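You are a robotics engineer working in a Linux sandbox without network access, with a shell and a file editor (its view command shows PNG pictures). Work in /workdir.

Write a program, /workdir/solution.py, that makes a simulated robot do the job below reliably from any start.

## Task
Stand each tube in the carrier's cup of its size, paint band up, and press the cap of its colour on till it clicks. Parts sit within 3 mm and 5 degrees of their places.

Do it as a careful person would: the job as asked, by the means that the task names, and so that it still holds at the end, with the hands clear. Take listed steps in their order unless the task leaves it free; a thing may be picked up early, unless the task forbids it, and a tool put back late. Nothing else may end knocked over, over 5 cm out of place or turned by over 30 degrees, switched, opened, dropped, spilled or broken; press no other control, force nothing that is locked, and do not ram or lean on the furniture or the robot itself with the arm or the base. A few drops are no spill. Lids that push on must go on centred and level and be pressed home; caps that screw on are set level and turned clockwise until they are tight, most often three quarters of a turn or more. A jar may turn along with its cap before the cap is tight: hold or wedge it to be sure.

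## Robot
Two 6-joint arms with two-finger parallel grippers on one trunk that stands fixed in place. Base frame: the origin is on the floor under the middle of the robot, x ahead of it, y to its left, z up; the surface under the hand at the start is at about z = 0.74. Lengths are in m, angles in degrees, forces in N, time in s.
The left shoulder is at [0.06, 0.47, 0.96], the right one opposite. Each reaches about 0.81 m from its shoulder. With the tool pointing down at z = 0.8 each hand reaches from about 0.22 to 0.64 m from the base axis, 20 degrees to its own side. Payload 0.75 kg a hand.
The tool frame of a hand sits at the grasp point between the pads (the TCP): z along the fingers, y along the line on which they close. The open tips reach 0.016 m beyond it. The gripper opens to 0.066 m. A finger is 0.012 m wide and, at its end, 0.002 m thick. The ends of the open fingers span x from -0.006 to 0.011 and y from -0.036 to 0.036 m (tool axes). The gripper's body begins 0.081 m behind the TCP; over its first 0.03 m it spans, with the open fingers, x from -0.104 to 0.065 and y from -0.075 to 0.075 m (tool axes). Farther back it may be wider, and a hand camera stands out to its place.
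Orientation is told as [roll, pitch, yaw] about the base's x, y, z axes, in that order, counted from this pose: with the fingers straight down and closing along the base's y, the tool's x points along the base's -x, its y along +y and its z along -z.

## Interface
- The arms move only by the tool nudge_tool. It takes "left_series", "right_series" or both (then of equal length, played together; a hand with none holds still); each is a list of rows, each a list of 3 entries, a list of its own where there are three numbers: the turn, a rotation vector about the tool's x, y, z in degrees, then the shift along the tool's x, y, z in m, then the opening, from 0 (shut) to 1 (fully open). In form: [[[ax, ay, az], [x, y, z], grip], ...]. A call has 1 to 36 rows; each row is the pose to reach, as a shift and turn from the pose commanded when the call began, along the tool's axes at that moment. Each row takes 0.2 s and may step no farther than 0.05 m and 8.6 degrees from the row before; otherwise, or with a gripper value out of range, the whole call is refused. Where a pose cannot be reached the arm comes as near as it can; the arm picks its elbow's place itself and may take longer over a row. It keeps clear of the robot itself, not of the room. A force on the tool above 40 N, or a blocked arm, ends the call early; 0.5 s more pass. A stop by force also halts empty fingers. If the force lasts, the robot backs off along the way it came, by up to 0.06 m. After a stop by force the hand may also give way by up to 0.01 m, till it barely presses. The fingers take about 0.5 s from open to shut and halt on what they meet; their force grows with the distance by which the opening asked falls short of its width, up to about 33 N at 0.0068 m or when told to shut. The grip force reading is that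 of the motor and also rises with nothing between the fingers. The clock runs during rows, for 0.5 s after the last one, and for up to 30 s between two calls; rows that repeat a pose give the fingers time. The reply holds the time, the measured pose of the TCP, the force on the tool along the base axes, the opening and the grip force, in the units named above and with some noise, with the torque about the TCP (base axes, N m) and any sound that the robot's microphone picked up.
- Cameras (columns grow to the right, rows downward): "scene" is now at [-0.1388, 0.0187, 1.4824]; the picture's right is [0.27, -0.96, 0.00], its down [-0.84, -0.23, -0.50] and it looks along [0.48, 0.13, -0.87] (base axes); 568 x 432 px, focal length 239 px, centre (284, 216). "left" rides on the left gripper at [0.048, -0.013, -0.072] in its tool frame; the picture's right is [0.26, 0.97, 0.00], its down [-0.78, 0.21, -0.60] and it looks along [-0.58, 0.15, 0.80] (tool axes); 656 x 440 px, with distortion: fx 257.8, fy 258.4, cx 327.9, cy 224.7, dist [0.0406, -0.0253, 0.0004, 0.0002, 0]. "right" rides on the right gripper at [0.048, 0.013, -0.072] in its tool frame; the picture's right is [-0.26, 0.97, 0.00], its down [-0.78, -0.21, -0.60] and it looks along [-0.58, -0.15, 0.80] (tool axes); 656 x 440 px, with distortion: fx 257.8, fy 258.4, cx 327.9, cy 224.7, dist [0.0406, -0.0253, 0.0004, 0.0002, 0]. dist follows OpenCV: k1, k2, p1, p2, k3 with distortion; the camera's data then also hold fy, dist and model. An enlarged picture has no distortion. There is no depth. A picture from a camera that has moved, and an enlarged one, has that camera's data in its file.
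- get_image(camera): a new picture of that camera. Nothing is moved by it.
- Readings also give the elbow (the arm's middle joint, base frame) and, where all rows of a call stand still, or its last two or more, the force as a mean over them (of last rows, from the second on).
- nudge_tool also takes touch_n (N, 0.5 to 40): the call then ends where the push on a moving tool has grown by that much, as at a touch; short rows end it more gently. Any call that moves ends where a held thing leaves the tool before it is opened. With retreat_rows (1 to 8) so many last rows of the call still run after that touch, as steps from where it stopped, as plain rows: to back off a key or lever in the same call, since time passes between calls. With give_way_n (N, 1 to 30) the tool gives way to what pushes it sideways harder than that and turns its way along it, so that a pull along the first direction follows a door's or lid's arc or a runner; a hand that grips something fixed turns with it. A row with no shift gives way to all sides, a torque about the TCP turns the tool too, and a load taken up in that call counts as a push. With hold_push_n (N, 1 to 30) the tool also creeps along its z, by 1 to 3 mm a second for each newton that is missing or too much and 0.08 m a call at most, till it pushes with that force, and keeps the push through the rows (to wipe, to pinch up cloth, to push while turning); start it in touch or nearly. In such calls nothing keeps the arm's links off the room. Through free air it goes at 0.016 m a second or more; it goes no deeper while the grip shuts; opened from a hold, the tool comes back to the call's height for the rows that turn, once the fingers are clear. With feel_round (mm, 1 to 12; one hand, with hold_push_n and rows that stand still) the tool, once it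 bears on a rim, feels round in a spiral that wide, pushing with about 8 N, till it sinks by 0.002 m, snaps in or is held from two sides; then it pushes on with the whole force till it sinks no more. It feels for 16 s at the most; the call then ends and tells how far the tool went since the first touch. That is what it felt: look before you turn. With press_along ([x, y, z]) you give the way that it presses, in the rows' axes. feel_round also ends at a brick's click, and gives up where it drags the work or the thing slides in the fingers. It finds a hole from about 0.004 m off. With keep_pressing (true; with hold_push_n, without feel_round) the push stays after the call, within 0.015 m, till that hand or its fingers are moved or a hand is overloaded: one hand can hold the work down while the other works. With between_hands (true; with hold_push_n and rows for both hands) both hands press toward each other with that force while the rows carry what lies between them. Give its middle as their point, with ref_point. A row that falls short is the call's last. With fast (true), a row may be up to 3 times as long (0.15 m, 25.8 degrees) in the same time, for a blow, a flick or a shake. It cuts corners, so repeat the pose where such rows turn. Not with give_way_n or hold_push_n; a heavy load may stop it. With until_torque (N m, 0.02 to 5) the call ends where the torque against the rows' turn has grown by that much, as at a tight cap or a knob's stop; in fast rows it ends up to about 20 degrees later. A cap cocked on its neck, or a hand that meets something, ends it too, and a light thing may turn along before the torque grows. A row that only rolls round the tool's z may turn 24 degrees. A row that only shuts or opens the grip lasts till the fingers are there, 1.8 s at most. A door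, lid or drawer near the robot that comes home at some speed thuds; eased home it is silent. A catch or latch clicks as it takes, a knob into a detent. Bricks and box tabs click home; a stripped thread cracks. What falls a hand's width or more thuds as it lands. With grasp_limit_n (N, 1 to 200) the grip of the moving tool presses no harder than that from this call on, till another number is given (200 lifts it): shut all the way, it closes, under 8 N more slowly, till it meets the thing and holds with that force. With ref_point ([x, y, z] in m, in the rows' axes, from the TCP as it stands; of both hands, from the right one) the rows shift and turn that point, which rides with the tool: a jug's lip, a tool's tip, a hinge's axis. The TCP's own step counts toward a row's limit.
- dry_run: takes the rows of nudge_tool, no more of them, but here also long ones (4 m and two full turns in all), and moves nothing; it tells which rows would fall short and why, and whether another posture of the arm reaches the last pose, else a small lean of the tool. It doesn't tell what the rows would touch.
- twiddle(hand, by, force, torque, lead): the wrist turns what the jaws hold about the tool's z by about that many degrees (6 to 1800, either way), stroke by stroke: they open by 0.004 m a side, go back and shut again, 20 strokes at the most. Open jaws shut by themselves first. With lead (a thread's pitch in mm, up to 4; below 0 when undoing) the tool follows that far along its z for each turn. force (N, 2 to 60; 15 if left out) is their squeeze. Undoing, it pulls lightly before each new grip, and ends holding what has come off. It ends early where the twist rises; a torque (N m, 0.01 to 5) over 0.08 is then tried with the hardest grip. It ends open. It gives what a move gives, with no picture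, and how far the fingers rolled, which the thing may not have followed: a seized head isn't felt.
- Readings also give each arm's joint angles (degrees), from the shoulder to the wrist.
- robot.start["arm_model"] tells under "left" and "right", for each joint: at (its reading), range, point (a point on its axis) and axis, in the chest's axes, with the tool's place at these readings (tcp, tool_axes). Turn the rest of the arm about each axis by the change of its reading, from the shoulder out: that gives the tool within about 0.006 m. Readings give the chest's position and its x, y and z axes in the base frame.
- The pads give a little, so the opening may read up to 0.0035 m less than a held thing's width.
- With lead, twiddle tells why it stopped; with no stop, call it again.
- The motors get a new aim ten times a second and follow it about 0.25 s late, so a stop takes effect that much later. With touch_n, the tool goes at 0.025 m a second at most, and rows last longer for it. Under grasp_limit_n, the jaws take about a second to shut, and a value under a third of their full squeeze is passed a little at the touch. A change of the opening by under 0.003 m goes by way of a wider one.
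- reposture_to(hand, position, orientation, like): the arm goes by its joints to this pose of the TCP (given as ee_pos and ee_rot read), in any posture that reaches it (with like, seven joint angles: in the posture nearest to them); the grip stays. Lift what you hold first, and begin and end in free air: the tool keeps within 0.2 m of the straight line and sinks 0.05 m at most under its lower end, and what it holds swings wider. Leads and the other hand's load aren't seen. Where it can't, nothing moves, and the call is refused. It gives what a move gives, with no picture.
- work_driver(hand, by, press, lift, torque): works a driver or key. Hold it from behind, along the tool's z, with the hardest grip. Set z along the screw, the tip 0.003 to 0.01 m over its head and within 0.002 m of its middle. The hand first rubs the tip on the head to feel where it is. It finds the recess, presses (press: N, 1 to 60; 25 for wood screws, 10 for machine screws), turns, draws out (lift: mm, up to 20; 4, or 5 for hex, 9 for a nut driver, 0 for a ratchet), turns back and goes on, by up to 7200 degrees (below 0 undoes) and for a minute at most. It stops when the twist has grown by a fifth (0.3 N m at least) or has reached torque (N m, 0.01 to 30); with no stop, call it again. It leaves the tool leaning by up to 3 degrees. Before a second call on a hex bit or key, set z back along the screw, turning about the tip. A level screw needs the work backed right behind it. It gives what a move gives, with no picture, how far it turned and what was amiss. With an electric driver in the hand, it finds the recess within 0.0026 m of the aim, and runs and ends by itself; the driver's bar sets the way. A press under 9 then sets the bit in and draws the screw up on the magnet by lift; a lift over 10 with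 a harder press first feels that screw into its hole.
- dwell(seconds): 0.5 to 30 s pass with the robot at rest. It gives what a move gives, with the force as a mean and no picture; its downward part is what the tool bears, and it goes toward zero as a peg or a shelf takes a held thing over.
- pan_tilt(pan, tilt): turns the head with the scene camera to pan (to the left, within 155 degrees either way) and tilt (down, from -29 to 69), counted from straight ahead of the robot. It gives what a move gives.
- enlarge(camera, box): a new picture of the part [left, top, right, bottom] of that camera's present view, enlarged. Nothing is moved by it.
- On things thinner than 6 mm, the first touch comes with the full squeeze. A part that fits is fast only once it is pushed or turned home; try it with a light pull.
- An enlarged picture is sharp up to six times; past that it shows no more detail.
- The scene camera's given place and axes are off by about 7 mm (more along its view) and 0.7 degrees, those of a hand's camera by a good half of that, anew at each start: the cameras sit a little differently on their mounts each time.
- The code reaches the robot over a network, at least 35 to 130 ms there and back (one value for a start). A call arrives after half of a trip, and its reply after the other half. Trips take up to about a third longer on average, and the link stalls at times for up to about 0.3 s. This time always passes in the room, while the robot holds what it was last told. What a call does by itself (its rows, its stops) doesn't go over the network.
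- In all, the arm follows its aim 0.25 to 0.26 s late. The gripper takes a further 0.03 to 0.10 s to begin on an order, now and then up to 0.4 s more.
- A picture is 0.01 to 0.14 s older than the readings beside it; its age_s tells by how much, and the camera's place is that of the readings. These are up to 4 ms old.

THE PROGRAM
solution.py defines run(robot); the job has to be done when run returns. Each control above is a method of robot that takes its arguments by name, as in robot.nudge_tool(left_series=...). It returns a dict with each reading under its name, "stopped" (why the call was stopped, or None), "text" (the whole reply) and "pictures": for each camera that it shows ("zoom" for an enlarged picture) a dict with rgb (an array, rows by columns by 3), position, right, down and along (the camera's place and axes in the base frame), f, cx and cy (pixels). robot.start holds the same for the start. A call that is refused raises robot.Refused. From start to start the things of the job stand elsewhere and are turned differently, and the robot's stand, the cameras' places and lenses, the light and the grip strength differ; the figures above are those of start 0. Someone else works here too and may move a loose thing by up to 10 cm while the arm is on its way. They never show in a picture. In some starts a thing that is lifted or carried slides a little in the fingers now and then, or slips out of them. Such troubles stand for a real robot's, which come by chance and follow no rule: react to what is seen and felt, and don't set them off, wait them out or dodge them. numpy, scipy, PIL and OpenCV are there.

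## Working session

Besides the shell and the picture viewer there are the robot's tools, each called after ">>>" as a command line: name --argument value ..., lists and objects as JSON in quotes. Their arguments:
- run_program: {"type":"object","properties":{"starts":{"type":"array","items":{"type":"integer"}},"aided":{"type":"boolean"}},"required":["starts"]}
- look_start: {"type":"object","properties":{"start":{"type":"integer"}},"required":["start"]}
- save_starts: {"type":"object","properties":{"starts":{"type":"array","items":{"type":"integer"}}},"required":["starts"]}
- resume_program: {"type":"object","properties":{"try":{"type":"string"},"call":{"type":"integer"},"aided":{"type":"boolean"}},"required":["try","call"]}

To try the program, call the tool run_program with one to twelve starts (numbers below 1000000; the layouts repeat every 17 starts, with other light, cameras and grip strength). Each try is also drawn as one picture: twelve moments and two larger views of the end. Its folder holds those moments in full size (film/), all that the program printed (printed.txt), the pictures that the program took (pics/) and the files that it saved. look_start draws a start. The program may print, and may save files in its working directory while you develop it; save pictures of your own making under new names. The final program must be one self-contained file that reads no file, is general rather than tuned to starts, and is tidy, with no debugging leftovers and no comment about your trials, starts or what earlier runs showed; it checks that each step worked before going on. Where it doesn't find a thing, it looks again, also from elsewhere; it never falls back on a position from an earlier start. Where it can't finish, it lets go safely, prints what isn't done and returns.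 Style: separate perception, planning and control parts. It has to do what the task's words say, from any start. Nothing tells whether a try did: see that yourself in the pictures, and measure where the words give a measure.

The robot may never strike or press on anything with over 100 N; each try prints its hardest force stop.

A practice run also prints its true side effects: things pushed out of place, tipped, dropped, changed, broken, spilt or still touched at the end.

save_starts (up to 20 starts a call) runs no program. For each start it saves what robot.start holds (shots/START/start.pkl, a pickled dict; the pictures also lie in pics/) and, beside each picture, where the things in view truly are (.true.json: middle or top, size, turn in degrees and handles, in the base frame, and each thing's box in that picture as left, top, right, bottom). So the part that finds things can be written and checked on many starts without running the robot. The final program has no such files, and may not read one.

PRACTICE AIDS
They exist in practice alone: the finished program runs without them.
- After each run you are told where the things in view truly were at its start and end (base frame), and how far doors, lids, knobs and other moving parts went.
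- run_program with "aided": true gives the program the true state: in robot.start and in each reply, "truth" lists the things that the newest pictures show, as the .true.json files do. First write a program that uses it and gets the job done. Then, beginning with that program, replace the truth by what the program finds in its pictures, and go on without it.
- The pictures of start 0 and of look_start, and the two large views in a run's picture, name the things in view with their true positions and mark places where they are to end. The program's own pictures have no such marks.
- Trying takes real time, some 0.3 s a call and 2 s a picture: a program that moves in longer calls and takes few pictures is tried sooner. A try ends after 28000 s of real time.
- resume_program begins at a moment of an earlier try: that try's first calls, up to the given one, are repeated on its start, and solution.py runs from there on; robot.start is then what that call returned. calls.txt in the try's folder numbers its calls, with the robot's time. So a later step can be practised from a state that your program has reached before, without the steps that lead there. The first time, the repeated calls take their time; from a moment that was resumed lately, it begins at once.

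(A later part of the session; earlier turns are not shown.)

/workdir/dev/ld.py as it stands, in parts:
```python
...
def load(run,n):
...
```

```bash
cd /workdir/dev; python3 - <<'E'
import pickle,numpy as np
for run,a,b,col in (('027_start47',116,130,'green'),('027_start53',422,438,'blue'),('027_start45',630,640,'green')):
  L=pickle.load(open('/workdir/runs/%s/log.pkl'%run,'rb')); print(run)
  for c in L['calls']:
    if a<=c['n']<=b and c['r'].get('time'):
        r=c['r']; t=[(x['centre'],x['tilt']) for x in r.get('truth',[]) or [] if col+' banded' in x['name']]
        print(c['n'],c['name'],r.get('time'),r.get('left_ee_pos'),r.get('left_ee_rot'),r.get('left_contact_force'),r.get('left_gripper_width'),r.get('left_grip_force'),r.get('heard'),t)
E
python3 - <<'E'
import re,glob,numpy as np
# change of the held part's pose between looks
for run in sorted(glob.glob('/workdir/runs/027*')+glob.glob('/workdir/runs/023*')):
    for l in open(run+'/out.txt'):
        if 'WIDE' in l and 'found' in l: print(run[-11:],l.rstrip()[:150])
E
```

```text
027_start47
117 reposture_to 124.3 [0.5096, 0.3297, 0.78] [1.4, 18.8, 0.2] [-4.1, 1.1, 1.3] 0.055 0.0 None [([0.49, 0.328, 0.777], 90)]
118 nudge_tool 125.7 [0.5104, 0.3295, 0.7795] [1.3, 18.8, 0.2] [-0.7, 0.3, 3.9] 0.0336 33.0 None [([0.49, 0.328, 0.777], 90)]
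119 reposture_to 126.6 [0.51, 0.3302, 0.8077] [1.5, 19.0, 0.2] [0.8, -1.0, -4.7] 0.0336 32.0 None [([0.49, 0.329, 0.805], 90)]
120 reposture_to 127.5 [0.5106, 0.3298, 0.8394] [1.4, 18.6, 0.4] [0.4, -0.5, -4.6] 0.0336 33.0 None [([0.49, 0.328, 0.837], 90)]
121 dwell 128.9 [0.5108, 0.3297, 0.8399] [1.4, 18.5, 0.4] [3.0, -1.3, -5.4] 0.0336 32.8 None [([0.491, 0.328, 0.837], 90)]
123 reposture_to 130.1 [0.5103, 0.3298, 0.89] [1.5, 18.6, 0.5] [1.1, -1.4, -5.5] 0.0336 33.0 None [([0.49, 0.328, 0.887], 90)]
124 reposture_to 131.3 [0.5983, 0.3295, 0.8613] [11.0, -8.6, 3.5] [-5.2, 2.5, -1.8] 0.0336 32.4 None [([0.58, 0.329, 0.85], 63)]
125 reposture_to 133.2 [0.6803, 0.2909, 0.8806] [12.4, -36.1, -3.2] [1.3, -0.1, -0.1] 0.0 24.5 None [([0.589, 0.336, 0.768], 99)]
126 reposture_to 134.1 [0.6806, 0.2906, 0.8809] [12.3, -36.2, -3.1] [4.3, -1.7, -0.6] 0.0 24.5 None [([0.589, 0.336, 0.768], 99)]
127 nudge_tool 135.2 [0.681, 0.2908, 0.8811] [12.2, -36.3, -3.1] [1.7, -0.9, -0.9] 0.0 25.0 None [([0.589, 0.336, 0.768], 99)]
128 nudge_tool 136.7 [0.6801, 0.2918, 0.8818] [12.5, -36.0, -3.0] [-2.4, 1.1, -0.8] 0.0199 0.1 None [([0.589, 0.336, 0.768], 99)]
129 reposture_to 137.9 [0.5974, 0.4493, 0.961] [12.8, -23.5, 7.4] [4.8, -1.5, -0.9] 0.0199 0.0 None [([0.589, 0.336, 0.768], 99)]
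130 reposture_to 139.1 [0.4544, 0.5383, 1.0071] [9.4, -10.2, 14.5] [3.8, 0.1, 0.1] 0.0199 0.1 None [([0.589, 0.336, 0.768], 99)]
027_start53
422 dwell 381.6 [0.3598, 0.4056, 0.7887] [-0.5, 18.4, 2.3] [0.0, 0.3, 2.3] 0.0497 0.2 None [([0.34, 0.406, 0.773], 90)]
424 reposture_to 382.6 [0.3596, 0.4056, 0.7748] [-0.5, 18.5, 2.3] [0.7, -0.1, 0.7] 0.0497 0.0 None [([0.34, 0.406, 0.773], 90)]
425 nudge_tool 384.0 [0.3597, 0.4052, 0.7745] [-0.7, 18.5, 2.1] [1.3, 0.5, 3.5] 0.0281 32.8 None [([0.34, 0.406, 0.773], 90)]
426 reposture_to 384.9 [0.3579, 0.4059, 0.8028] [-0.6, 18.9, 2.0] [0.2, 0.1, -4.4] 0.0281 32.9 None [([0.338, 0.407, 0.802], 90)]
427 reposture_to 385.8 [0.3589, 0.4054, 0.8342] [-0.9, 18.6, 1.9] [-0.3, -0.2, -5.1] 0.0281 32.3 None [([0.339, 0.406, 0.833], 90)]
428 dwell 387.2 [0.3591, 0.4053, 0.8346] [-0.9, 18.6, 1.9] [-0.3, 0.3, -5.3] 0.0281 32.3 None [([0.339, 0.406, 0.833], 90)]
430 reposture_to 388.4 [0.3579, 0.4056, 0.8839] [-0.9, 18.7, 1.7] [-1.2, 0.0, -5.4] 0.0281 33.0 None [([0.338, 0.407, 0.882], 90)]
431 reposture_to 389.6 [0.4466, 0.34, 0.8815] [-1.8, -4.3, -7.6] [-3.0, 0.8, 0.5] 0.03 0.4 None [([0.405, 0.342, 0.824], 34)]
432 reposture_to 390.8 [0.5138, 0.2436, 0.9072] [-2.6, -26.6, -17.3] [-3.4, 2.1, -0.5] 0.0294 0.0 None [([0.5, 0.243, 0.815], 26)]
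433 reposture_to 392.1 [0.5425, 0.168, 0.9368] [-4.1, -41.9, -23.7] [3.8, -1.3, -1.1] 0.0 25.3 None [([0.551, 0.222, 0.755], 90)]
434 reposture_to 392.9 [0.5422, 0.1691, 0.9362] [-3.7, -41.6, -24.0] [-1.4, 1.0, -1.7] 0.0 25.3 None [([0.551, 0.222, 0.755], 90)]
435 nudge_tool 394.1 [0.5422, 0.1687, 0.9365] [-4.0, -41.6, -23.8] [-1.4, 0.8, -1.0] 0.0 25.3 None [([0.551, 0.222, 0.755], 90)]
436 nudge_tool 395.5 [0.5424, 0.168, 0.9372] [-4.4, -41.8, -23.4] [1.2, -0.4, -0.8] 0.02 0.0 None [([0.551, 0.222, 0.755], 90)]
437 reposture_to 396.7 [0.5215, 0.3496, 0.9707] [-1.3, -28.2, -8.7] [3.5, -1.0, 0.1] 0.02 0.1 None [([0.551, 0.222, 0.755], 90)]
438 reposture_to 397.9 [0.4283, 0.4833, 0.9975] [-0.5, -13.9, 5.9] [3.8, 0.2, 0.0] 0.02 0.2 None [([0.551, 0.222, 0.755], 90)]
027_start45
631 reposture_to 567.9 [0.4296, 0.3315, 0.7788] [1.2, 18.9, -1.4] [-1.4, 1.1, 1.4] 0.0547 0.0 None [([0.44, 0.328, 0.777], 90)]
632 nudge_tool 569.3 [0.4297, 0.3301, 0.7784] [1.1, 18.7, -1.6] [-1.2, 1.3, 2.4] 0.0331 26.0 None [([0.44, 0.328, 0.777], 90)]
633 reposture_to 570.2 [0.4288, 0.3303, 0.8067] [1.3, 19.1, -1.8] [0.7, 0.1, -5.2] 0.0324 24.6 None [([0.44, 0.328, 0.8], 114)]
634 reposture_to 571.0 [0.4292, 0.3314, 0.8377] [1.2, 18.8, -1.4] [-0.8, -0.7, -4.7] 0.0324 23.9 None [([0.44, 0.329, 0.831], 114)]
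635 dwell 572.4 [0.4295, 0.3314, 0.8382] [1.1, 18.8, -1.4] [0.0, -0.9, -4.4] 0.0324 23.8 None [([0.44, 0.329, 0.831], 114)]
637 nudge_tool 573.9 [0.4298, 0.3315, 0.8388] [1.1, 18.7, -1.3] [0.8, 0.1, -4.7] 0.0324 24.0 None [([0.44, 0.329, 0.832], 114)]
638 reposture_to 575.0 [0.4169, 0.4249, 0.919] [0.2, 13.0, 4.8] [5.2, -0.7, -2.6] 0.0324 24.0 None [([0.429, 0.425, 0.913], 108)]
639 reposture_to 576.1 [0.367, 0.5024, 0.9799] [0.3, 7.7, 11.3] [4.7, -0.3, -2.5] 0.0324 24.6 None [([0.38, 0.504, 0.975], 103)]
640 reposture_to 577.2 [0.2942, 0.5539, 1.0195] [1.5, 2.1, 17.9] [3.1, 0.8, -2.1] 0.0324 23.8 None [([0.308, 0.558, 1.016], 97)]
023_start32      786 right red tube found WIDE n 122 share 0.93 sur 0.9 innov [ 0.86  0.12 -1.17] err [ 8.18 -0.91 -1.24] tilt 1/1.1
023_start32      791 right red tube found WIDE n 178 share 0.90 sur 1.4 innov [-0.67  1.06 -1.38] err [ 7.44 -2.25 -0.93] tilt 0/2.1
023_start35      28 left carrier found WIDE n 150 share 0.94 sur 3.3 innov [-17.9  -10.77  24.95] err [-0.78  4.55  0.04] tilt 0/0.0
023_start35      28 left red tube found WIDE n 150 share 0.91 sur 1.8 innov [-17.18   4.03  -2.01] err [-3.32  1.25 -4.13] tilt 90/90.2
023_start35      28 left blue tube found WIDE n 85 share 0.98 sur 2.2 innov [-19.75   1.98  -3.78] err [-2.12  1.73 -6.34] tilt 90/90.4
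023_start35      28 left green tube found WIDE n 153 share 0.90 sur 1.9 innov [-17.75   3.31  -2.73] err [-2.79  1.53 -5.5 ] tilt 90/89.9
023_start35      32 left blue cap found WIDE n 73 share 1.00 sur 0.7 innov [ 3.66 -2.54  0.99] err [ 6.42 -5.53  1.26] tilt 0/0.4
023_start35      32 left green cap found WIDE n 82 share 1.00 sur 0.8 innov [ 1.69 -2.82  0.26] err [ 4.7  -4.66  0.56] tilt 0/0.8
023_start35      60 left yellow tube found WIDE n 69 share 0.81 sur 2.0 innov [-17.63   2.32  -4.02] err [  2.03  10.79 -12.3 ] tilt 90/90.6
023_start35      71 right red cap found WIDE n 66 share 0.83 sur 0.3 innov [-0.42 -2.21 -0.75] err [-1.98 -0.04  0.41] tilt 0/0.1
023_start35      133 scene carrier found WIDE n 324 share 0.95 sur 1.0 innov [ 4.82 -0.82  0.16] err [ 0.48  0.46 -0.29] tilt 0/0.2
023_start35      138 right carrier found WIDE n 161 share 0.83 sur 1.2 innov [-5.09  0.31  0.58] err [-4.53  1.07 -0.28] tilt 0/0.2
023_start35      139 scene carrier found WIDE n 311 share 0.96 sur 0.9 innov [ 4.98 -0.58  0.17] err [ 0.36  0.67 -0.28] tilt 0/0.1
023_start35      147 right carrier found WIDE n 157 share 0.83 sur 1.1 innov [-4.97  0.74  0.5 ] err [-4.54  1.67 -0.27] tilt 0/0.1
023_start35      148 scene carrier found WIDE n 302 share 0.96 sur 0.9 innov [ 4.89 -0.96  0.16] err [ 0.35  0.79 -0.27] tilt 0/0.1
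023_start35      152 right carrier found WIDE n 157 share 0.83 sur 1.0 innov [-4.9   0.71  0.35] err [-5.51  1.69 -0.26] tilt 0/0.1
023_start35      153 scene carrier found WIDE n 300 share 0.96 sur 0.9 innov [ 4.75 -0.86  0.19] err [-0.72  0.91 -0.26] tilt 0/0.1
023_start35      157 right carrier found WIDE n 166 share 0.84 sur 1.1 innov [-4.93  0.71  0.36] err [-5.62  1.79 -0.26] tilt 0/0.1
023_start35      158 scene carrier found WIDE n 312 share 0.97 sur 0.9 innov [ 4.86 -0.85  0.25] err [-0.62  0.98 -0.26] tilt 0/0.1
023_start35      163 right carrier found WIDE n 159 share 0.84 sur 0.9 innov [-4.92  0.7   0.25] err [-5.52  1.8  -0.25] tilt 0/0.1
023_start35      164 scene carrier found WIDE n 305 share 0.97 sur 0.8 innov [ 4.81 -0.8   0.22] err [-0.63  1.04 -0.25] tilt 0/0.1
023_start35      169 right carrier found WIDE n 157 share 0.83 sur 0.8 innov [-4.96  0.69  0.18] err [-5.57  1.83 -0.25] tilt 0/0.1
023_start35      170 scene carrier found WIDE n 300 share 0.96 sur 0.8 innov [ 4.87 -0.74  0.21] err [-0.58  1.11 -0.25] tilt 0/0.1
023_start35      174 right carrier found WIDE n 155 share 0.83 sur 0.8 innov [-4.88  0.67  0.16] err [-5.46  1.86 -0.24] tilt 0/0.1
023_start35      175 scene carrier found WIDE n 296 share 0.96 sur 0.8 innov [ 4.73 -0.74  0.23] err [-0.58  1.15 -0.24] tilt 0/0.1
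023_start35      179 right carrier found WIDE n 167 share 0.84 sur 0.9 innov [-4.85  0.74  0.21] err [-5.44  1.98 -0.24] tilt 0/0.1
023_start35      180 scene carrier found WIDE n 312 share 0.97 sur 0.8 innov [ 4.73 -0.81  0.25] err [-0.56  1.19 -0.24] tilt 0/0.1
023_start35      185 right carrier found WIDE n 160 share 0.84 sur 0.8 innov [-4.85  0.76  0.14] err [-5.4   2.01 -0.23] tilt 0/0.1
023_start35      186 scene carrier found WIDE n 311 share 0.96 sur 0.8 innov [ 4.76 -0.78  0.23] err [-0.53  1.23 -0.23] tilt 0/0.1
023_start35      191 right carrier found WIDE n 157 share 0.83 sur 0.7 innov [-4.62  0.55  0.11] err [-5.15  1.83 -0.23] tilt 0/0.1
023_start35      192 scene carrier found WIDE n 298 share 0.97 sur 0.8 innov [ 4.57 -0.6   0.19] err [-0.53  1.3  -0.23] tilt 0/0.1
023_start35      196 right carrier found WIDE n 156 share 0.83 sur 0.8 innov [-4.63  0.56  0.11] err [-5.18  1.91 -0.22] tilt 0/0.1
023_start35      197 scene carrier found WIDE n 294 share 0.96 sur 0.8 innov [ 4.52 -0.62  0.2 ] err [-0.55  1.34 -0.22] tilt 0/0.1
023_start35      201 right carrier found WIDE n 168 share 0.85 sur 0.8 innov [-4.62  0.59  0.14] err [-5.18  1.97 -0.22] tilt 0/0.1
023_start35      202 scene carrier found WIDE n 312 share 0.97 sur 0.8 innov [ 4.51 -0.65  0.25] err [-0.54  1.35 -0.22] tilt 0/0.1
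023_start35      207 right carrier found WIDE n 159 share 0.84 sur 0.7 innov [-4.56  0.54  0.1 ] err [-5.12  1.92 -0.22] tilt 0/0.1
023_start35      208 scene carrier found WIDE n 304 share 0.97 sur 0.8 innov [ 4.47 -0.56  0.19] err [-0.56  1.37 -0.22] tilt 0/0.1
023_start35      216 right carrier found WIDE n 157 share 0.83 sur 0.7 innov [-4.65  0.58  0.05] err [-5.2   1.98 -0.21] tilt 0/0.1
023_start35      217 scene carrier found WIDE n 297 share 0.96 sur 0.8 innov [ 4.57 -0.6   0.2 ] err [-0.53  1.41 -0.21] tilt 0/0.1
023_start35      221 right carrier found WIDE n 156 share 0.83 sur 0.7 innov [-4.62  0.56  0.04] err [-5.15  1.99 -0.21] tilt 0/0.1
023_start35      222 scene carrier found WIDE n 293 share 0.96 sur 0.8 innov [ 4.4  -0.6   0.21] err [-0.63  1.43 -0.21] tilt 0/0.1
023_start35      226 right carrier found WIDE n 166 share 0.84 sur 0.7 innov [-4.56  0.58  0.09] err [-5.21  2.05 -0.21] tilt 0/0.1
023_start35      227 scene carrier found WIDE n 312 share 0.97 sur 0.8 innov [ 4.52 -0.6   0.23] err [-0.55  1.46 -0.2 ] tilt 0/0.1
023_start35      242 scene yellow tube found WIDE n 212 share 0.83 sur 1.9 innov [17.93 -1.54  2.21] err [ 18.78  10.02 -12.08] tilt 90/90.8
023_start35      243 scene red tube found WIDE n 236 share 0.85 sur 1.4 innov [13.59  0.91 -2.5 ] err [ 6.83  3.69 -2.6 ] tilt 90/90.2
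023_start35      242 scene blue tube found WIDE n 260 share 0.86 sur 2.0 innov [19.87  2.26 -2.94] err [12.12  5.7  -2.73] tilt 90/89.6
023_start35      241 scene red cap found WIDE n 65 share 1.00 sur 0.3 innov [ 0.8   2.09 -0.02] err [-3.82  3.38 -0.06] tilt 0/0.1
023_start35      244 scene blue cap found WIDE n 73 share 0.96 sur 0.5 innov [-2.91  2.14 -0.92] err [-6.93  3.19 -0.73] tilt 0/0.3
023_start35      244 scene green cap found WIDE n 81 share 0.99 sur 0.6 innov [-1.42  3.32 -0.25] err [-6.19  4.56 -0.5 ] tilt 0/0.6
023_start35      255 right carrier found WIDE n 225 share 0.85 sur 0.7 innov [-4.22  0.41 -0.  ] err [-4.94  2.19 -0.19] tilt 0/0.1
023_start35      256 scene carrier found WIDE n 315 share 0.97 sur 0.8 innov [ 4.27 -1.29  0.26] err [-0.75  1.5  -0.19] tilt 0/0.1
023_start35      261 right carrier found WIDE n 206 share 0.87 sur 0.8 innov [-4.42  1.18  0.13] err [-4.97  3.12 -0.19] tilt 0/0.1
023_start35      262 scene carrier found WIDE n 296 share 0.96 sur 0.7 innov [ 4.1  -1.07  0.19] err [-0.78  1.6  -0.21] tilt 0/0.1
023_start35      267 right carrier found WIDE n 203 share 0.87 sur 0.7 innov [-4.46  0.98  0.06] err [-5.13  2.85 -0.2 ] tilt 0/0.1
023_start35      268 scene carrier found WIDE n 286 share 0.95 sur 0.7 innov [ 4.28 -1.08  0.18] err [-0.81  1.68 -0.21] tilt 0/0.1
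023_start35      272 right carrier found WIDE n 199 share 0.86 sur 0.6 innov [-4.4   0.99 -0.03] err [-5.15  2.82 -0.21] tilt 0/0.1
023_start35      273 scene carrier found WIDE n 285 share 0.97 sur 0.7 innov [ 4.25 -1.03  0.18] err [-0.79  1.71 -0.21] tilt 0/0.1
023_start35      277 right carrier found WIDE n 208 share 0.88 sur 0.7 innov [-4.31  0.97  0.1 ] err [-5.07  2.86 -0.21] tilt 0/0.1
023_start35      278 scene carrier found WIDE n 303 share 0.96 sur 0.7 innov [ 4.16 -1.13  0.21] err [-0.82  1.74 -0.21] tilt 0/0.1
023_start35      283 right carrier found WIDE n 204 share 0.87 sur 0.6 innov [-4.29  1.11 -0.01] err [-5.06  2.96 -0.21] tilt 0/0.1
023_start35      284 scene carrier found WIDE n 298 share 0.97 sur 0.7 innov [ 4.13 -1.15  0.2 ] err [-0.84  1.78 -0.21] tilt 0/0.1
023_start35      289 right carrier found WIDE n 203 share 0.86 sur 0.6 innov [-4.2   1.12 -0.03] err [-5.01  2.97 -0.2 ] tilt 0/0.1
023_start35      290 scene carrier found WIDE n 290 share 0.97 sur 0.7 innov [ 4.13 -1.19  0.17] err [-0.84  1.82 -0.2 ] tilt 0/0.1
023_start35      294 right carrier found WIDE n 198 share 0.87 sur 0.7 innov [-3.9   1.37  0.15] err [-4.74  3.37 -0.2 ] tilt 0/0.1
023_start35      295 scene carrier found WIDE n 285 share 0.96 sur 0.6 innov [ 3.71 -1.45  0.15] err [-0.93  1.84 -0.2 ] tilt 0/0.1
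023_start35      299 right carrier found WIDE n 208 share 0.88 sur 0.7 innov [-3.76  1.33  0.15] err [-4.69  3.33 -0.2 ] tilt 0/0.1
023_start35      300 scene carrier found WIDE n 305 share 0.96 sur 0.7 innov [ 3.76 -1.5   0.18] err [-0.86  1.87 -0.2 ] tilt 0/0.1
023_start35      305 right carrier found WIDE n 203 share 0.87 sur 0.7 innov [-3.87  1.38  0.14] err [-4.73  3.41 -0.2 ] tilt 0/0.1
023_start35      306 scene carrier found WIDE n 297 share 0.97 sur 0.6 innov [ 3.83 -1.5   0.15] err [-0.87  1.91 -0.2 ] tilt 0/0.1
023_start35      311 right carrier found WIDE n 202 share 0.87 sur 0.7 innov [-4.25  1.19 -0.09] err [-5.08  3.13 -0.2 ] tilt 0/0.1
023_start35      312 scene carrier found WIDE n 292 share 0.96 sur 0.7 innov [ 4.14 -1.22  0.14] err [-0.87  1.93 -0.2 ] tilt 0/0.1
023_start35      316 right carrier found WIDE n 198 share 0.86 sur 0.6 innov [-4.07  1.25 -0.05] err [-4.91  3.22 -0.2 ] tilt 0/0.1
023_start35      317 scene carrier found WIDE n 285 share 0.96 sur 0.6 innov [ 3.96 -1.24  0.14] err [-0.86  1.93 -0.2 ] tilt 0/0.1
023_start35      321 right carrier found WIDE n 209 share 0.87 sur 0.6 innov [-4.07  1.25 -0.05] err [-4.91  3.18 -0.2 ] tilt 0/0.1
023_start35      322 scene carrier found WIDE n 306 share 0.97 sur 0.7 innov [ 3.94 -1.26  0.17] err [-0.89  1.96 -0.2 ] tilt 0/0.1
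023_start35      327 right carrier found WIDE n 202 share 0.87 sur 0.7 innov [-4.04  1.27 -0.09] err [-4.88  3.24 -0.2 ] tilt 0/0.1
023_start35      328 scene carrier found WIDE n 297 share 0.96 sur 0.6 innov [ 3.93 -1.25  0.15] err [-0.9   1.99 -0.2 ] tilt 0/0.1
023_start35      333 right carrier found WIDE n 199 share 0.87 sur 0.6 innov [-3.88  1.54 -0.03] err [-4.76  3.58 -0.2 ] tilt 0/0.1
023_start35      334 scene carrier found WIDE n 288 share 0.96 sur 0.6 innov [ 3.8  -1.57  0.14] err [-0.92  2.02 -0.2 ] tilt 0/0.1
023_start35      338 right carrier found WIDE n 195 share 0.87 sur 0.6 innov [-3.8   1.58 -0.04] err [-4.7   3.62 -0.2 ] tilt 0/0.1
023_start35      339 scene carrier found WIDE n 283 share 0.97 sur 0.6 innov [ 3.75 -1.59  0.13] err [-0.89  2.03 -0.2 ] tilt 0/0.1
023_start35      343 right carrier found WIDE n 204 share 0.88 sur 0.6 innov [-3.85  1.6   0.  ] err [-4.72  3.67 -0.2 ] tilt 0/0.1
023_start35      344 scene carrier found WIDE n 305 share 0.96 sur 0.6 innov [ 3.78 -1.63  0.13] err [-0.88  2.04 -0.2 ] tilt 0/0.1
023_start35      373 right carrier found WIDE n 217 share 0.76 sur 1.5 innov [-4.4   0.63 -1.74] err [-6.36  3.37 -0.19] tilt 0/0.1
023_start35      374 scene carrier found WIDE n 308 share 0.97 sur 0.6 innov [ 4.16 -0.93  0.13] err [-1.06  1.73 -0.19] tilt 0/0.1
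023_start35      379 right carrier found WIDE n 207 share 0.78 sur 1.0 innov [-4.24  1.34 -0.6 ] err [-5.28  2.86 -0.19] tilt 0/0.1
023_start35      380 scene carrier found WIDE n 296 share 0.97 sur 0.6 innov [ 4.26 -1.16  0.12] err [-1.12  1.69 -0.19] tilt 0/0.1
023_start35      388 right carrier found WIDE n 206 share 0.81 sur 0.8 innov [-4.24  1.41 -0.38] err [-5.31  2.94 -0.19] tilt 0/0.1
023_start35      389 scene carrier found WIDE n 290 share 0.97 sur 0.6 innov [ 4.24 -1.37  0.11] err [-1.16  1.68 -0.19] tilt 0/0.1
023_start35      393 right carrier found WIDE n 200 share 0.80 sur 0.8 innov [-4.28  1.55 -0.38] err [-5.35  3.02 -0.19] tilt 0/0.1
023_start35      394 scene carrier found WIDE n 286 share 0.96 sur 0.6 innov [ 4.1  -1.34  0.11] err [-1.17  1.64 -0.19] tilt 0/0.1
023_start35      398 right carrier found WIDE n 208 share 0.78 sur 0.7 innov [-4.39  1.49 -0.24] err [-5.5   3.03 -0.19] tilt 0/0.1
023_start35      399 scene carrier found WIDE n 302 share 0.97 sur 0.6 innov [ 4.21 -1.43  0.1 ] err [-1.2   1.63 -0.19] tilt 0/0.1
023_start35      404 right carrier found WIDE n 205 share 0.78 sur 0.6 innov [-4.1   1.83 -0.17] err [-5.24  3.36 -0.19] tilt 0/0.1
023_start35      405 scene carrier found WIDE n 297 share 0.96 sur 0.6 innov [ 4.1  -1.67  0.1 ] err [-1.2   1.63 -0.19] tilt 0/0.0
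023_start35      410 right carrier found WIDE n 204 share 0.80 sur 0.6 innov [-4.22  1.71 -0.16] err [-5.38  3.3  -0.19] tilt 0/0.0
023_start35      411 scene carrier found WIDE n 290 share 0.97 sur 0.6 innov [ 4.16 -1.65  0.1 ] err [-1.22  1.63 -0.19] tilt 0/0.0
023_start35      415 right carrier found WIDE n 199 share 0.79 sur 0.7 innov [-4.22  1.76 -0.18] err [-5.37  3.32 -0.19] tilt 0/0.0
023_start35      416 scene carrier found WIDE n 286 share 0.95 sur 0.6 innov [ 4.1  -1.66  0.09] err [-1.22  1.62 -0.19] tilt 0/0.0
023_start35      420 right carrier found WIDE n 209 share 0.79 sur 0.6 innov [-4.24  1.72 -0.16] err [-5.4   3.27 -0.19] tilt 0/0.0
023_start35      421 scene carrier found WIDE n 302 share 0.97 sur 0.6 innov [ 4.18 -1.74  0.11] err [-1.24  1.62 -0.19] tilt 0/0.0
023_start35      426 right carrier found WIDE n 204 share 0.78 sur 0.5 innov [-4.2   1.89 -0.09] err [-5.42  3.5  -0.19] tilt 0/0.0
023_start35      427 scene carrier found WIDE n 295 share 0.97 sur 0.6 innov [ 4.14 -1.85  0.1 ] err [-1.24  1.63 -0.19] tilt 0/0.0
023_start35      432 right carrier found WIDE n 204 share 0.79 sur 0.6 innov [-4.35  1.94 -0.02] err [-5.61  3.63 -0.18] tilt 0/0.0
023_start35      433 scene carrier found WIDE n 290 share 0.97 sur 0.6 innov [ 4.35 -1.99  0.09] err [-1.24  1.63 -0.18] tilt 0/0.0
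023_start35      437 right carrier found WIDE n 197 share 0.80 sur 0.5 innov [-4.3   1.95 -0.02] err [-5.54  3.6  -0.18] tilt 0/0.0
023_start35      438 scene carrier found WIDE n 287 share 0.96 sur 0.6 innov [ 4.19 -1.89  0.09] err [-1.21  1.61 -0.18] tilt 0/0.0
023_start35      442 right carrier found WIDE n 207 share 0.79 sur 0.6 innov [-4.17  1.87 -0.1 ] err [-5.35  3.47 -0.18] tilt 0/0.0
023_start35      443 scene carrier found WIDE n 302 share 0.96 sur 0.6 innov [ 4.04 -1.87  0.1 ] err [-1.26  1.6  -0.18] tilt 0/0.0
023_start35      448 right carrier found WIDE n 204 share 0.79 sur 0.5 innov [-4.12  1.91 -0.03] err [-5.39  3.53 -0.18] tilt 0/0.0
023_start35      449 scene carrier found WIDE n 295 share 0.97 sur 0.6 innov [ 4.13 -1.87  0.1 ] err [-1.27  1.61 -0.18] tilt 0/0.0
023_start35      454 right carrier found WIDE n 204 share 0.79 sur 0.6 innov [-4.18  1.87 -0.14] err [-5.38  3.37 -0.18] tilt 0/0.0
023_start35      455 scene carrier found WIDE n 292 share 0.96 sur 0.6 innov [ 4.09 -1.77  0.09] err [-1.28  1.61 -0.18] tilt 0/0.0
023_start35      459 right carrier found WIDE n 198 share 0.80 sur 0.6 innov [-4.18  1.79 -0.12] err [-5.4   3.35 -0.18] tilt 0/0.0
023_start35      460 scene carrier found WIDE n 288 share 0.96 sur 0.6 innov [ 4.07 -1.76  0.09] err [-1.29  1.59 -0.18] tilt 0/0.0
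023_start35      464 right carrier found WIDE n 208 share 0.80 sur 0.6 innov [-4.2   1.8  -0.09] err [-5.45  3.39 -0.18] tilt 0/0.0
023_start35      465 scene carrier found WIDE n 305 share 0.97 sur 0.6 innov [ 4.14 -1.84  0.1 ] err [-1.29  1.59 -0.18] tilt 0/0.0
023_start35      615 right carrier found WIDE n 234 share 0.88 sur 0.5 innov [-3.78  0.8   0.18] err [-6.29  2.72 -0.16] tilt 0/0.0
023_start35      616 scene carrier found WIDE n 265 share 0.96 sur 0.4 innov [ 3.22 -0.15  0.06] err [-2.27  1.79 -0.16] tilt 0/0.0
023_start35      621 right carrier found WIDE n 222 share 0.88 sur 2.2 innov [-1.57 -0.39  0.79] err [-3.74  1.98 -0.13] tilt 0/0.0
023_start35      622 scene carrier found WIDE n 245 share 0.96 sur 0.3 innov [ 1.61 -0.2   0.06] err [-2.37  1.92 -0.12] tilt 0/0.0
023_start35      627 right carrier found WIDE n 221 share 0.88 sur 2.4 innov [-1.51 -0.47  0.77] err [-3.85  1.92 -0.11] tilt 0/0.0
023_start35      628 scene carrier found WIDE n 247 share 0.97 sur 0.3 innov [1.51 0.09 0.05] err [-2.42  1.99 -0.1 ] tilt 0/0.0
023_start35      632 right carrier found WIDE n 222 share 0.88 sur 2.5 innov [-1.45 -0.52  0.71] err [-3.84  1.89 -0.09] tilt 0/0.0
023_start35      633 scene carrier found WIDE n 240 share 0.96 sur 0.3 innov [1.34 0.13 0.05] err [-2.5   2.05 -0.09] tilt 0/0.0
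023_start35      639 right carrier found WIDE n 221 share 0.88 sur 2.0 innov [-1.35 -0.48  0.57] err [-3.81  1.88 -0.09] tilt 0/0.0
023_start35      1013 left yellow tube found WIDE n 164 share 0.88 sur 3.3 innov [-16.84  -9.63  13.17] err [-5.87  4.   -4.32] tilt 90/90.2
027_start43      389 right red cap found WIDE n 42 share 0.93 sur 1.7 innov [ 0.59 -2.01  0.07] err [ 6.09 -1.88  0.44] tilt 2/0.3
027_start43      555 right blue cap found WIDE n 51 share 0.92 sur 1.5 innov [ 0.92 -1.19  0.18] err [ 6.22 -0.52  1.41] tilt 2/0.4
027_start43      719 right green cap found WIDE n 59 share 0.71 sur 0.8 innov [ 0.58 -0.59 -0.63] err [ 5.63 -0.45  0.22] tilt 3/0.8
027_start45      38 left yellow cap found WIDE n 58 share 1.00 sur 0.7 innov [ 1.57 -5.99  0.56] err [-10.12   0.49   0.59] tilt 0/0.2
027_start45      51 left red tube found WIDE n 172 share 0.88 sur 1.6 innov [-1.71 -3.19  4.29] err [-12.06   2.63  -0.05] tilt 90/89.6
027_start45      116 left yellow tube found WIDE n 158 share 0.88 sur 2.7 innov [ -4.25 -10.48  11.29] err [-1.4  -2.09  2.51] tilt 90/89.9
027_start45      464 left blue tube found WIDE n 148 share 0.87 sur 1.2 innov [ 0.5   0.25 -1.98] err [ 3.82 -2.15  0.12] tilt 102/101.9
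027_start46      41 left carrier found WIDE n 458 share 0.86 sur 3.3 innov [-0.3  -3.27 -3.53] err [ 6.21 -6.64  0.26] tilt 0/0.1
027_start46      246 scene red tube found WIDE n 77 share 0.87 sur 0.4 innov [-0.18  0.46 -0.31] err [-2.9  -4.18  0.05] tilt 1/0.6
027_start46      617 right green cap found WIDE n 53 share 0.96 sur 1.0 innov [-5.09  3.28 -0.48] err [-8.71 -2.18 -0.79] tilt 0/0.7
027_start47      228 scene carrier found WIDE n 277 share 0.82 sur 0.5 innov [-0.47  1.47 -0.11] err [1.9  0.69 0.3 ] tilt 0/0.1
027_start54      387 right red tube found WIDE n 103 share 0.94 sur 1.2 innov [1.02 0.73 0.36] err [-2.6  -2.13 -0.25] tilt 1/2.1
027_start54      393 left red tube found WIDE n 109 share 0.94 sur 1.3 innov [-0.65 -1.1  -1.37] err [-2.77 -2.57 -0.3 ] tilt 1/1.3
```

```bash
cd /workdir/dev; wc -l src/*.py; cat src/d_eyes.py
```

```text
  446 src/a_base.py
  177 src/b_belief.py
  182 src/c_vision.py
  313 src/d_eyes.py
  403 src/e_plan.py
  157 src/f_control.py
  300 src/g_skills.py
  192 src/h_job.py
 2170 total
# --------------------------------------------------------------------------
# Perception: looking at the parts and searching for them
# --------------------------------------------------------------------------

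FOUND, MISSING, HIDDEN = "found", "missing", "hidden"
WORK_AREA = np.array([[0.12, -0.62], [0.85, 0.62]])
Guess = namedtuple("Guess", "parent pose covariance")


def box_around(centre, size):
    return centre + size * np.array(list(itertools.product((-1, 1), repeat=3)))


class Eyes:
    """Takes pictures and corrects the belief with what they show."""

    GOOD_SHARE, SURE_SHARE = 0.55, 0.7
    WELL_SEEN = 0.3
    MOST_SURPRISE = 4.5
    MOST_ZOOM = 6
    LEEWAY = {"carrier": spreads(10, 10, 0, 0, 0, 4), "held": spreads(8, 1, 8, 1, 10, 1),
              "seated": spreads(1.5, 1.5, 3, 2, 2, 0), "loose": spreads(10, 10, 4, 1, 1, 6)}

    def __init__(self, rig, belief):
        self.rig, self.belief = rig, belief
        self.missed, self.either_way = set(), set()
        self.whole = {name: self.admit(name, picture)
                      for name, picture in rig.robot.start["pictures"].items()}

    def admit(self, camera, picture):
        self.belief.take_mount(camera, picture_pose(picture))
        return View(camera, picture)

    def take(self, camera, focus=None):
        """A view of the camera, enlarged around the focus points if any."""
        self.rig.come_to_rest()
        if focus is None:
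            return self.admit(camera, self.rig.picture(camera))
        whole = self.whole[camera]
        pixels = whole.project(carry(inverse(self.belief.pose(whole.node)), focus))
        low, high = (np.clip(ends, 0, whole.size) for ends in (pixels.min(0), pixels.max(0)))
        size = whole.size * np.clip(np.max((high - low) / whole.size), 1 / self.MOST_ZOOM, 1)
        corner = np.clip((low + high - size) / 2, 0, whole.size - size)
        box = [int(round(value)) for value in np.r_[corner, corner + size]]
        return self.admit(camera, self.rig.picture(camera, box))

    def hider(self, view, part):
        """A test of which points of the part's outline can't be made out."""
        belief = self.belief
        camera = belief.pose(view.node)
        eye = camera[:3, 3]
        arms = {side: belief.arm_balls(side) for side in SIDES}
        for side, balls in arms.items():
            well_placed = belief.held_by(side) and view.node[1] != side
            balls[:, 3] += (0.002 if well_placed else 0.02) * length(balls[:, :3] - eye)
        balls = np.vstack(list(arms.values()))
        others = solids({other: pose for other, pose in belief.layout().items()
                         if other is not part})

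        def hidden(pose, outline):
            pose = camera @ pose
            points = carry(pose, outline[:, :3])
            itself = Cylinders(part.cylinders(pose))
            mask = (balls_hide(balls, eye, points) | others.hide(eye, points, 0.0004)
                    | itself.hide(eye, points, -0.0004))
            if isinstance(part, Carrier):
                black = np.all(outline[:, 9:] == TINTS["black"], axis=1)
                beside = carry(pose, outline[:, :3] + 0.002 * outline[:, 6:9])
                mask |= black & (itself.hide(eye, beside, 0, beyond=True)
                                 | balls_hide(balls, eye, beside, beyond=True))
            return mask

        return hidden

    def sight(self, view, part, leeway=None):
        pose, covariance = self.belief.expect(part, view.node)
        if leeway is not None:
            covariance = covariance + in_frame(leeway, self.belief.local[part][:3, :3])
        return OutlineFit(view, part, self.hider(view, part)).fit(pose, covariance)

    def convincing(self, sighting):
        """The farther a match lies from what was expected, the better it has to be."""
        return (sighting is not None and sighting.surprise < self.MOST_SURPRISE
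                and sighting.share > self.GOOD_SHARE + 0.06 * sighting.surprise)

    def leeway(self, part):
        parent = self.belief.parent[part]
        return self.LEEWAY["carrier" if isinstance(part, Carrier) else "loose" if parent is None
                           else "held" if parent in SIDES else "seated"]

    def find(self, view, part):
        """Look for a part where it should be, then a little way around.

        Whether a held part has slid is left to the camera of the hand that holds it.
        """
        sighting = self.sight(view, part)
        if sighting is None:
            return HIDDEN
        if not self.convincing(sighting):
            holder = self.belief.parent[part]
            if sighting.seen < self.WELL_SEEN or holder in SIDES and view.node[1] != holder:
                return HIDDEN
            sighting = self.sight(view, part, self.leeway(part))
            if not (self.convincing(sighting) and sighting.share > self.SURE_SHARE
                    and sighting.seen > self.WELL_SEEN):
                return MISSING
            self.belief.doubt(part, self.leeway(part))
            if holder not in SIDES:
                self.belief.loosen()
        self.accept(view, part, sighting)
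        return FOUND

    def accept(self, view, part, sighting):
        self.belief.fuse(part, view.node, sighting)
        self.missed.discard(part)
        if part in self.either_way:
            self.tell_ends(view, part, sighting.pose)

    def tell_ends(self, view, cap, pose):
        """Settle which way round a cap is: its open end is a bright rim round a dark hollow."""
        facing_top, shades = unit(inverse(pose)[:3, 3])[2], []
        for inset in (0.0015, 0.005):
            ring = round_edge(np.copysign(cap.half, facing_top), cap.radius - inset, 0, np.pi, "black")
            points = carry(pose, ring[:, :3])
            clear = view.shows(points) & ~self.hider(view, cap)(pose, ring)
            if abs(facing_top) < 0.4 or clear.mean() < 0.6:
                return
            shades.append(np.median(log_colour(view.sample(view.project(points[clear])[None])).mean(-1)))
        hollowness = shades[0] - shades[1] - 0.35
        if abs(hollowness) > 0.1:
            self.either_way.discard(cap)
            if hollowness * facing_top > 0:
                self.belief.hang(cap, self.belief.parent[cap], overturned(self.belief.pose(cap)),
                                 self.leeway(cap))

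    def look(self, camera, parts, focus=None):
        view = self.take(camera, focus)
        return {part: self.find(view, part) for part in parts if self.belief.knows(part)}

    def observe(self, camera, parts, helpers=(), focus=None):
        """Look with a camera and, enlarged, with helping ones; every part must show."""
        results = [self.look(camera, parts)] + [self.look(name, parts, focus) for name in helpers]
        for part in parts:
            if not any(result[part] == FOUND for result in results):
                self.missed.add(part)
                raise Setback("the %s isn't seen where it was" % part.name)


class Survey:
    """Finds the parts anywhere on the table, with a camera that stands still."""

    HEADINGS = np.arange(0, 360, 30) * DEG

    def __init__(self, eyes, camera):
        self.eyes, self.belief, self.camera = eyes, eyes.belief, camera
        self.close_ups = []

    @property
    def viewpoint(self):
        return self.belief.pose(("camera", self.camera))

    def overviews(self):
        """A hand's whole picture, or the scene camera's of each half of the table."""
        if self.camera in SIDES:
            return [self.eyes.take(self.camera)]
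        return [self.eyes.take(self.camera, np.array([(x, y, TABLE) for x in WORK_AREA[:, 0]
                                                      for y in (0, edge)]))
                for edge in WORK_AREA[:, 1]]

    @staticmethod
    def grid(step):
        xs, ys = (np.arange(low, high, step) for low, high in WORK_AREA.T)
        return np.stack(np.meshgrid(xs, ys, indexing="ij"), axis=-1)

    def seen_from_above(self, step, height):
        """A map of the log colour at a height, with that of the table taken off."""
        places = self.grid(step)
        points = np.concatenate([places, np.full(places.shape[:-1] + (1,), height)], axis=-1)
        points = carry(inverse(self.viewpoint), points)
        colours = np.full(points.shape, np.nan)
        for view in self.overviews:
            shown = view.shows(points)
            colours[shown] = log_colour(view.sample(view.project(points)))[shown]
        rows, columns = np.array(colours.shape[:2]) // 5
        table = np.nanmedian(colours[rows:-rows, columns:-columns], axis=(0, 1))
        return np.nan_to_num(colours - table)

    def close_up(self, centre, size):
        for view in self.close_ups:
            if view.shows(carry(inverse(self.viewpoint), box_around(centre, size))).all():
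                return view
        view = self.eyes.take(self.camera, box_around(centre, size + (0.01, 0.05, 0)))
        self.close_ups.append(view)
        return view

    def view_of(self, part, pose):
        if self.camera in SIDES:
            return self.overviews[0]
        if isinstance(part, Carrier):
            return self.close_up(pose[:3, 3], np.abs(pose[:3, 0]) * 0.12 + (0.06, 0.06, 0.04))
        return self.close_up(pose[:3, 3], np.abs(pose[:3, 2]) * part.half + (0.04, 0.04, 0.02))

    def patches(self, part, height, step=0.002):
        """The middles of small patches of a part's colour that no other part accounts for."""
        change = self.seen_from_above(step, height)
        rises = np.stack([change @ TINTS[name] for name in TUBE_RADII])
        own = change @ TINTS[part.colour]
        mask = (own > 0.45) & (own >= rises.max(axis=0) - 1e-6)
        _, _, stats, middles = cv2.connectedComponentsWithStats(mask.astype(np.uint8))
        sizes = stats[:, 2:4].max(axis=1) * step
        areas = stats[:, 4] * step ** 2
        spots = [np.r_[WORK_AREA[0] + middles[i, ::-1] * step, height]
                 for i in np.argsort(-areas) if areas[i] > 4e-5 and sizes[i] < 0.085]
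        others = solids({other: pose for other, pose in self.belief.layout().items()
                         if getattr(other, "colour", None) == part.colour})
        eye = self.viewpoint[:3, 3]
        return [spot for spot in spots[:5] if not others.hide(eye, spot[None], 0.002, True)[0]]

    def carrier_guesses(self, carrier, step=0.004):
        """Poses at which four black spots in a row stand on a light plate."""
        grid = self.grid(step)
        dark = self.seen_from_above(step, TABLE + 0.027)
        dark = cv2.blur(np.clip(dark @ TINTS["black"] / 0.9, 0, 1), (5, 5))
        light = self.seen_from_above(step, TABLE + carrier.floor)
        light = (light @ TINTS["grey"] > 0.2) & (light @ TINTS["black"] < 0.3)
        light = cv2.blur(light.astype(float), (3, 3))
        cups = np.array([(x, 0) for x in carrier.cups.values()])
        plate = np.array([(x, y) for x in np.linspace(-0.135, 0.135, 7) for y in (-0.038, 0.029)])

        def mean_at(image, middles, points):
            index = np.rint((middles[:, None] + points - WORK_AREA[0]) / step).astype(int)
            index = np.clip(index, 0, np.array(image.shape) - 1)
            return image[index[..., 0], index[..., 1]].mean(axis=1)

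        spots = grid[(dark > 0.6) & (cv2.blur(light, (21, 21)) > 0.1)]
        guesses = []
        for heading in np.arange(0, 360, 4) * DEG if len(spots) else ():
            axes = rotation(0, 0, heading)
            turn = axes[:2, :2].T
            middles = spots - cups[2] @ turn
            scores = 2 * mean_at(dark, middles, cups @ turn) + mean_at(light, middles, plate @ turn)
            guesses.append((scores.max(), np.r_[middles[scores.argmax()], TABLE], axes))
        guesses.sort(key=lambda guess: -guess[0])
        yield [Guess(None, pose_of(middle, axes), spreads(6, 6, 0.3, 0.1, 0.1, 3))
               for _, middle, axes in guesses[:8]]

    def seated_guesses(self, part):
        if not self.belief.knows(part.mate) or lean_of(self.belief.pose(part.mate)) > 10 * DEG:
            return []
        return [Guess(part.mate, part.home(self.belief.layout()), Eyes.LEEWAY["seated"])]

    def cap_guesses(self, cap):
        """On its tube or on the table; failing that, on its side, on something low or askew."""
        seats = self.seated_guesses(cap)
        yield seats + [
            Guess(None, pose_of(spot), spreads(6, 6, 0.3, 0.3, 0.3, 0))
            for spot in self.patches(cap, TABLE + cap.half)]
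        yield [Guess(None, lying(spot, heading), spreads(6, 6, 2, 1, 1, 10))
               for spot in self.patches(cap, TABLE + cap.radius) for heading in self.HEADINGS[:6]
               ] + [Guess(None, pose_of(spot), spreads(6, 6, 5, 8, 8, 0))
                    for spot in self.patches(cap, TABLE + cap.half + Carrier.floor)]
        yield [Guess(None, shifted(seat.pose, 0.013 * UP) @ pose_of(axes=tool_axes(heading, 0.3) @ FINGERS_DOWN),
                     spreads(4, 4, 4, 10, 10, 0)) for seat in seats for heading in self.HEADINGS[::2]]

    def tube_guesses(self, tube):
        """In its cup, in the rack or on the table; failing that, leaning or on end."""
        band = pose_of(-np.mean(tube.band) * UP)
        rails = Cylinders(self.belief.fixtures)
        spots = [spot for spot in self.patches(tube, TABLE + tube.height_in_rack)
                 if not self.belief.fixtures or rails.gap(np.r_[spot, 0][None]) < 0.02]
        spots = spots or self.patches(tube, TABLE + tube.radius)
        yield self.seated_guesses(tube) + [
            Guess(None, lying(spot, heading) @ band, spreads(9, 9, 4, 0.7, 0.7, 10))
            for spot in spots for heading in self.HEADINGS]
        yield [Guess(None, lying(spot, heading) @ band, spreads(10, 10, 10, 8, 8, 10))
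               for spot in self.patches(tube, TABLE + tube.radius + 0.015)
               for heading in self.HEADINGS
               ] + [Guess(None, pose_of(spot) @ band, spreads(8, 8, 4, 4, 4, 0))
                    for spot in self.patches(tube, TABLE + 0.097)]

    def confirm(self, part):
        """Whether a part is seen about where it was, or is merely hidden there."""
        if not self.belief.knows(part):
            return False
        result = self.eyes.find(self.view_of(part, self.belief.pose(part)), part)
        return result != MISSING and part not in self.eyes.missed

    def try_guess(self, part, guess):
        view = self.view_of(part, guess.pose)
        self.belief.hang(part, *guess)
        sighting = self.eyes.sight(view, part)
        self.belief.forget(part)
        well_seen = sighting is not None and sighting.seen > Eyes.WELL_SEEN
        return sighting.share if well_seen else 0, guess, view, sighting

    def search(self, part):
        """Try the guesses for a part, the likely ones first, and keep the best fit."""
        self.belief.forget(part)
        rounds = {Carrier: self.carrier_guesses, Cap: self.cap_guesses, Tube: self.tube_guesses}
        for guesses in filter(None, rounds[type(part)](part)):
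            share, guess, view, sighting = max((self.try_guess(part, guess) for guess in guesses),
                                               key=lambda result: result[0])
            if share > Eyes.SURE_SHARE:
                self.belief.hang(part, *guess)
                self.eyes.either_way.discard(part)
                if isinstance(part, Cap) and guess.parent is None:
                    self.eyes.either_way.add(part)
                self.eyes.accept(view, part, sighting)
                return True
        return False
```

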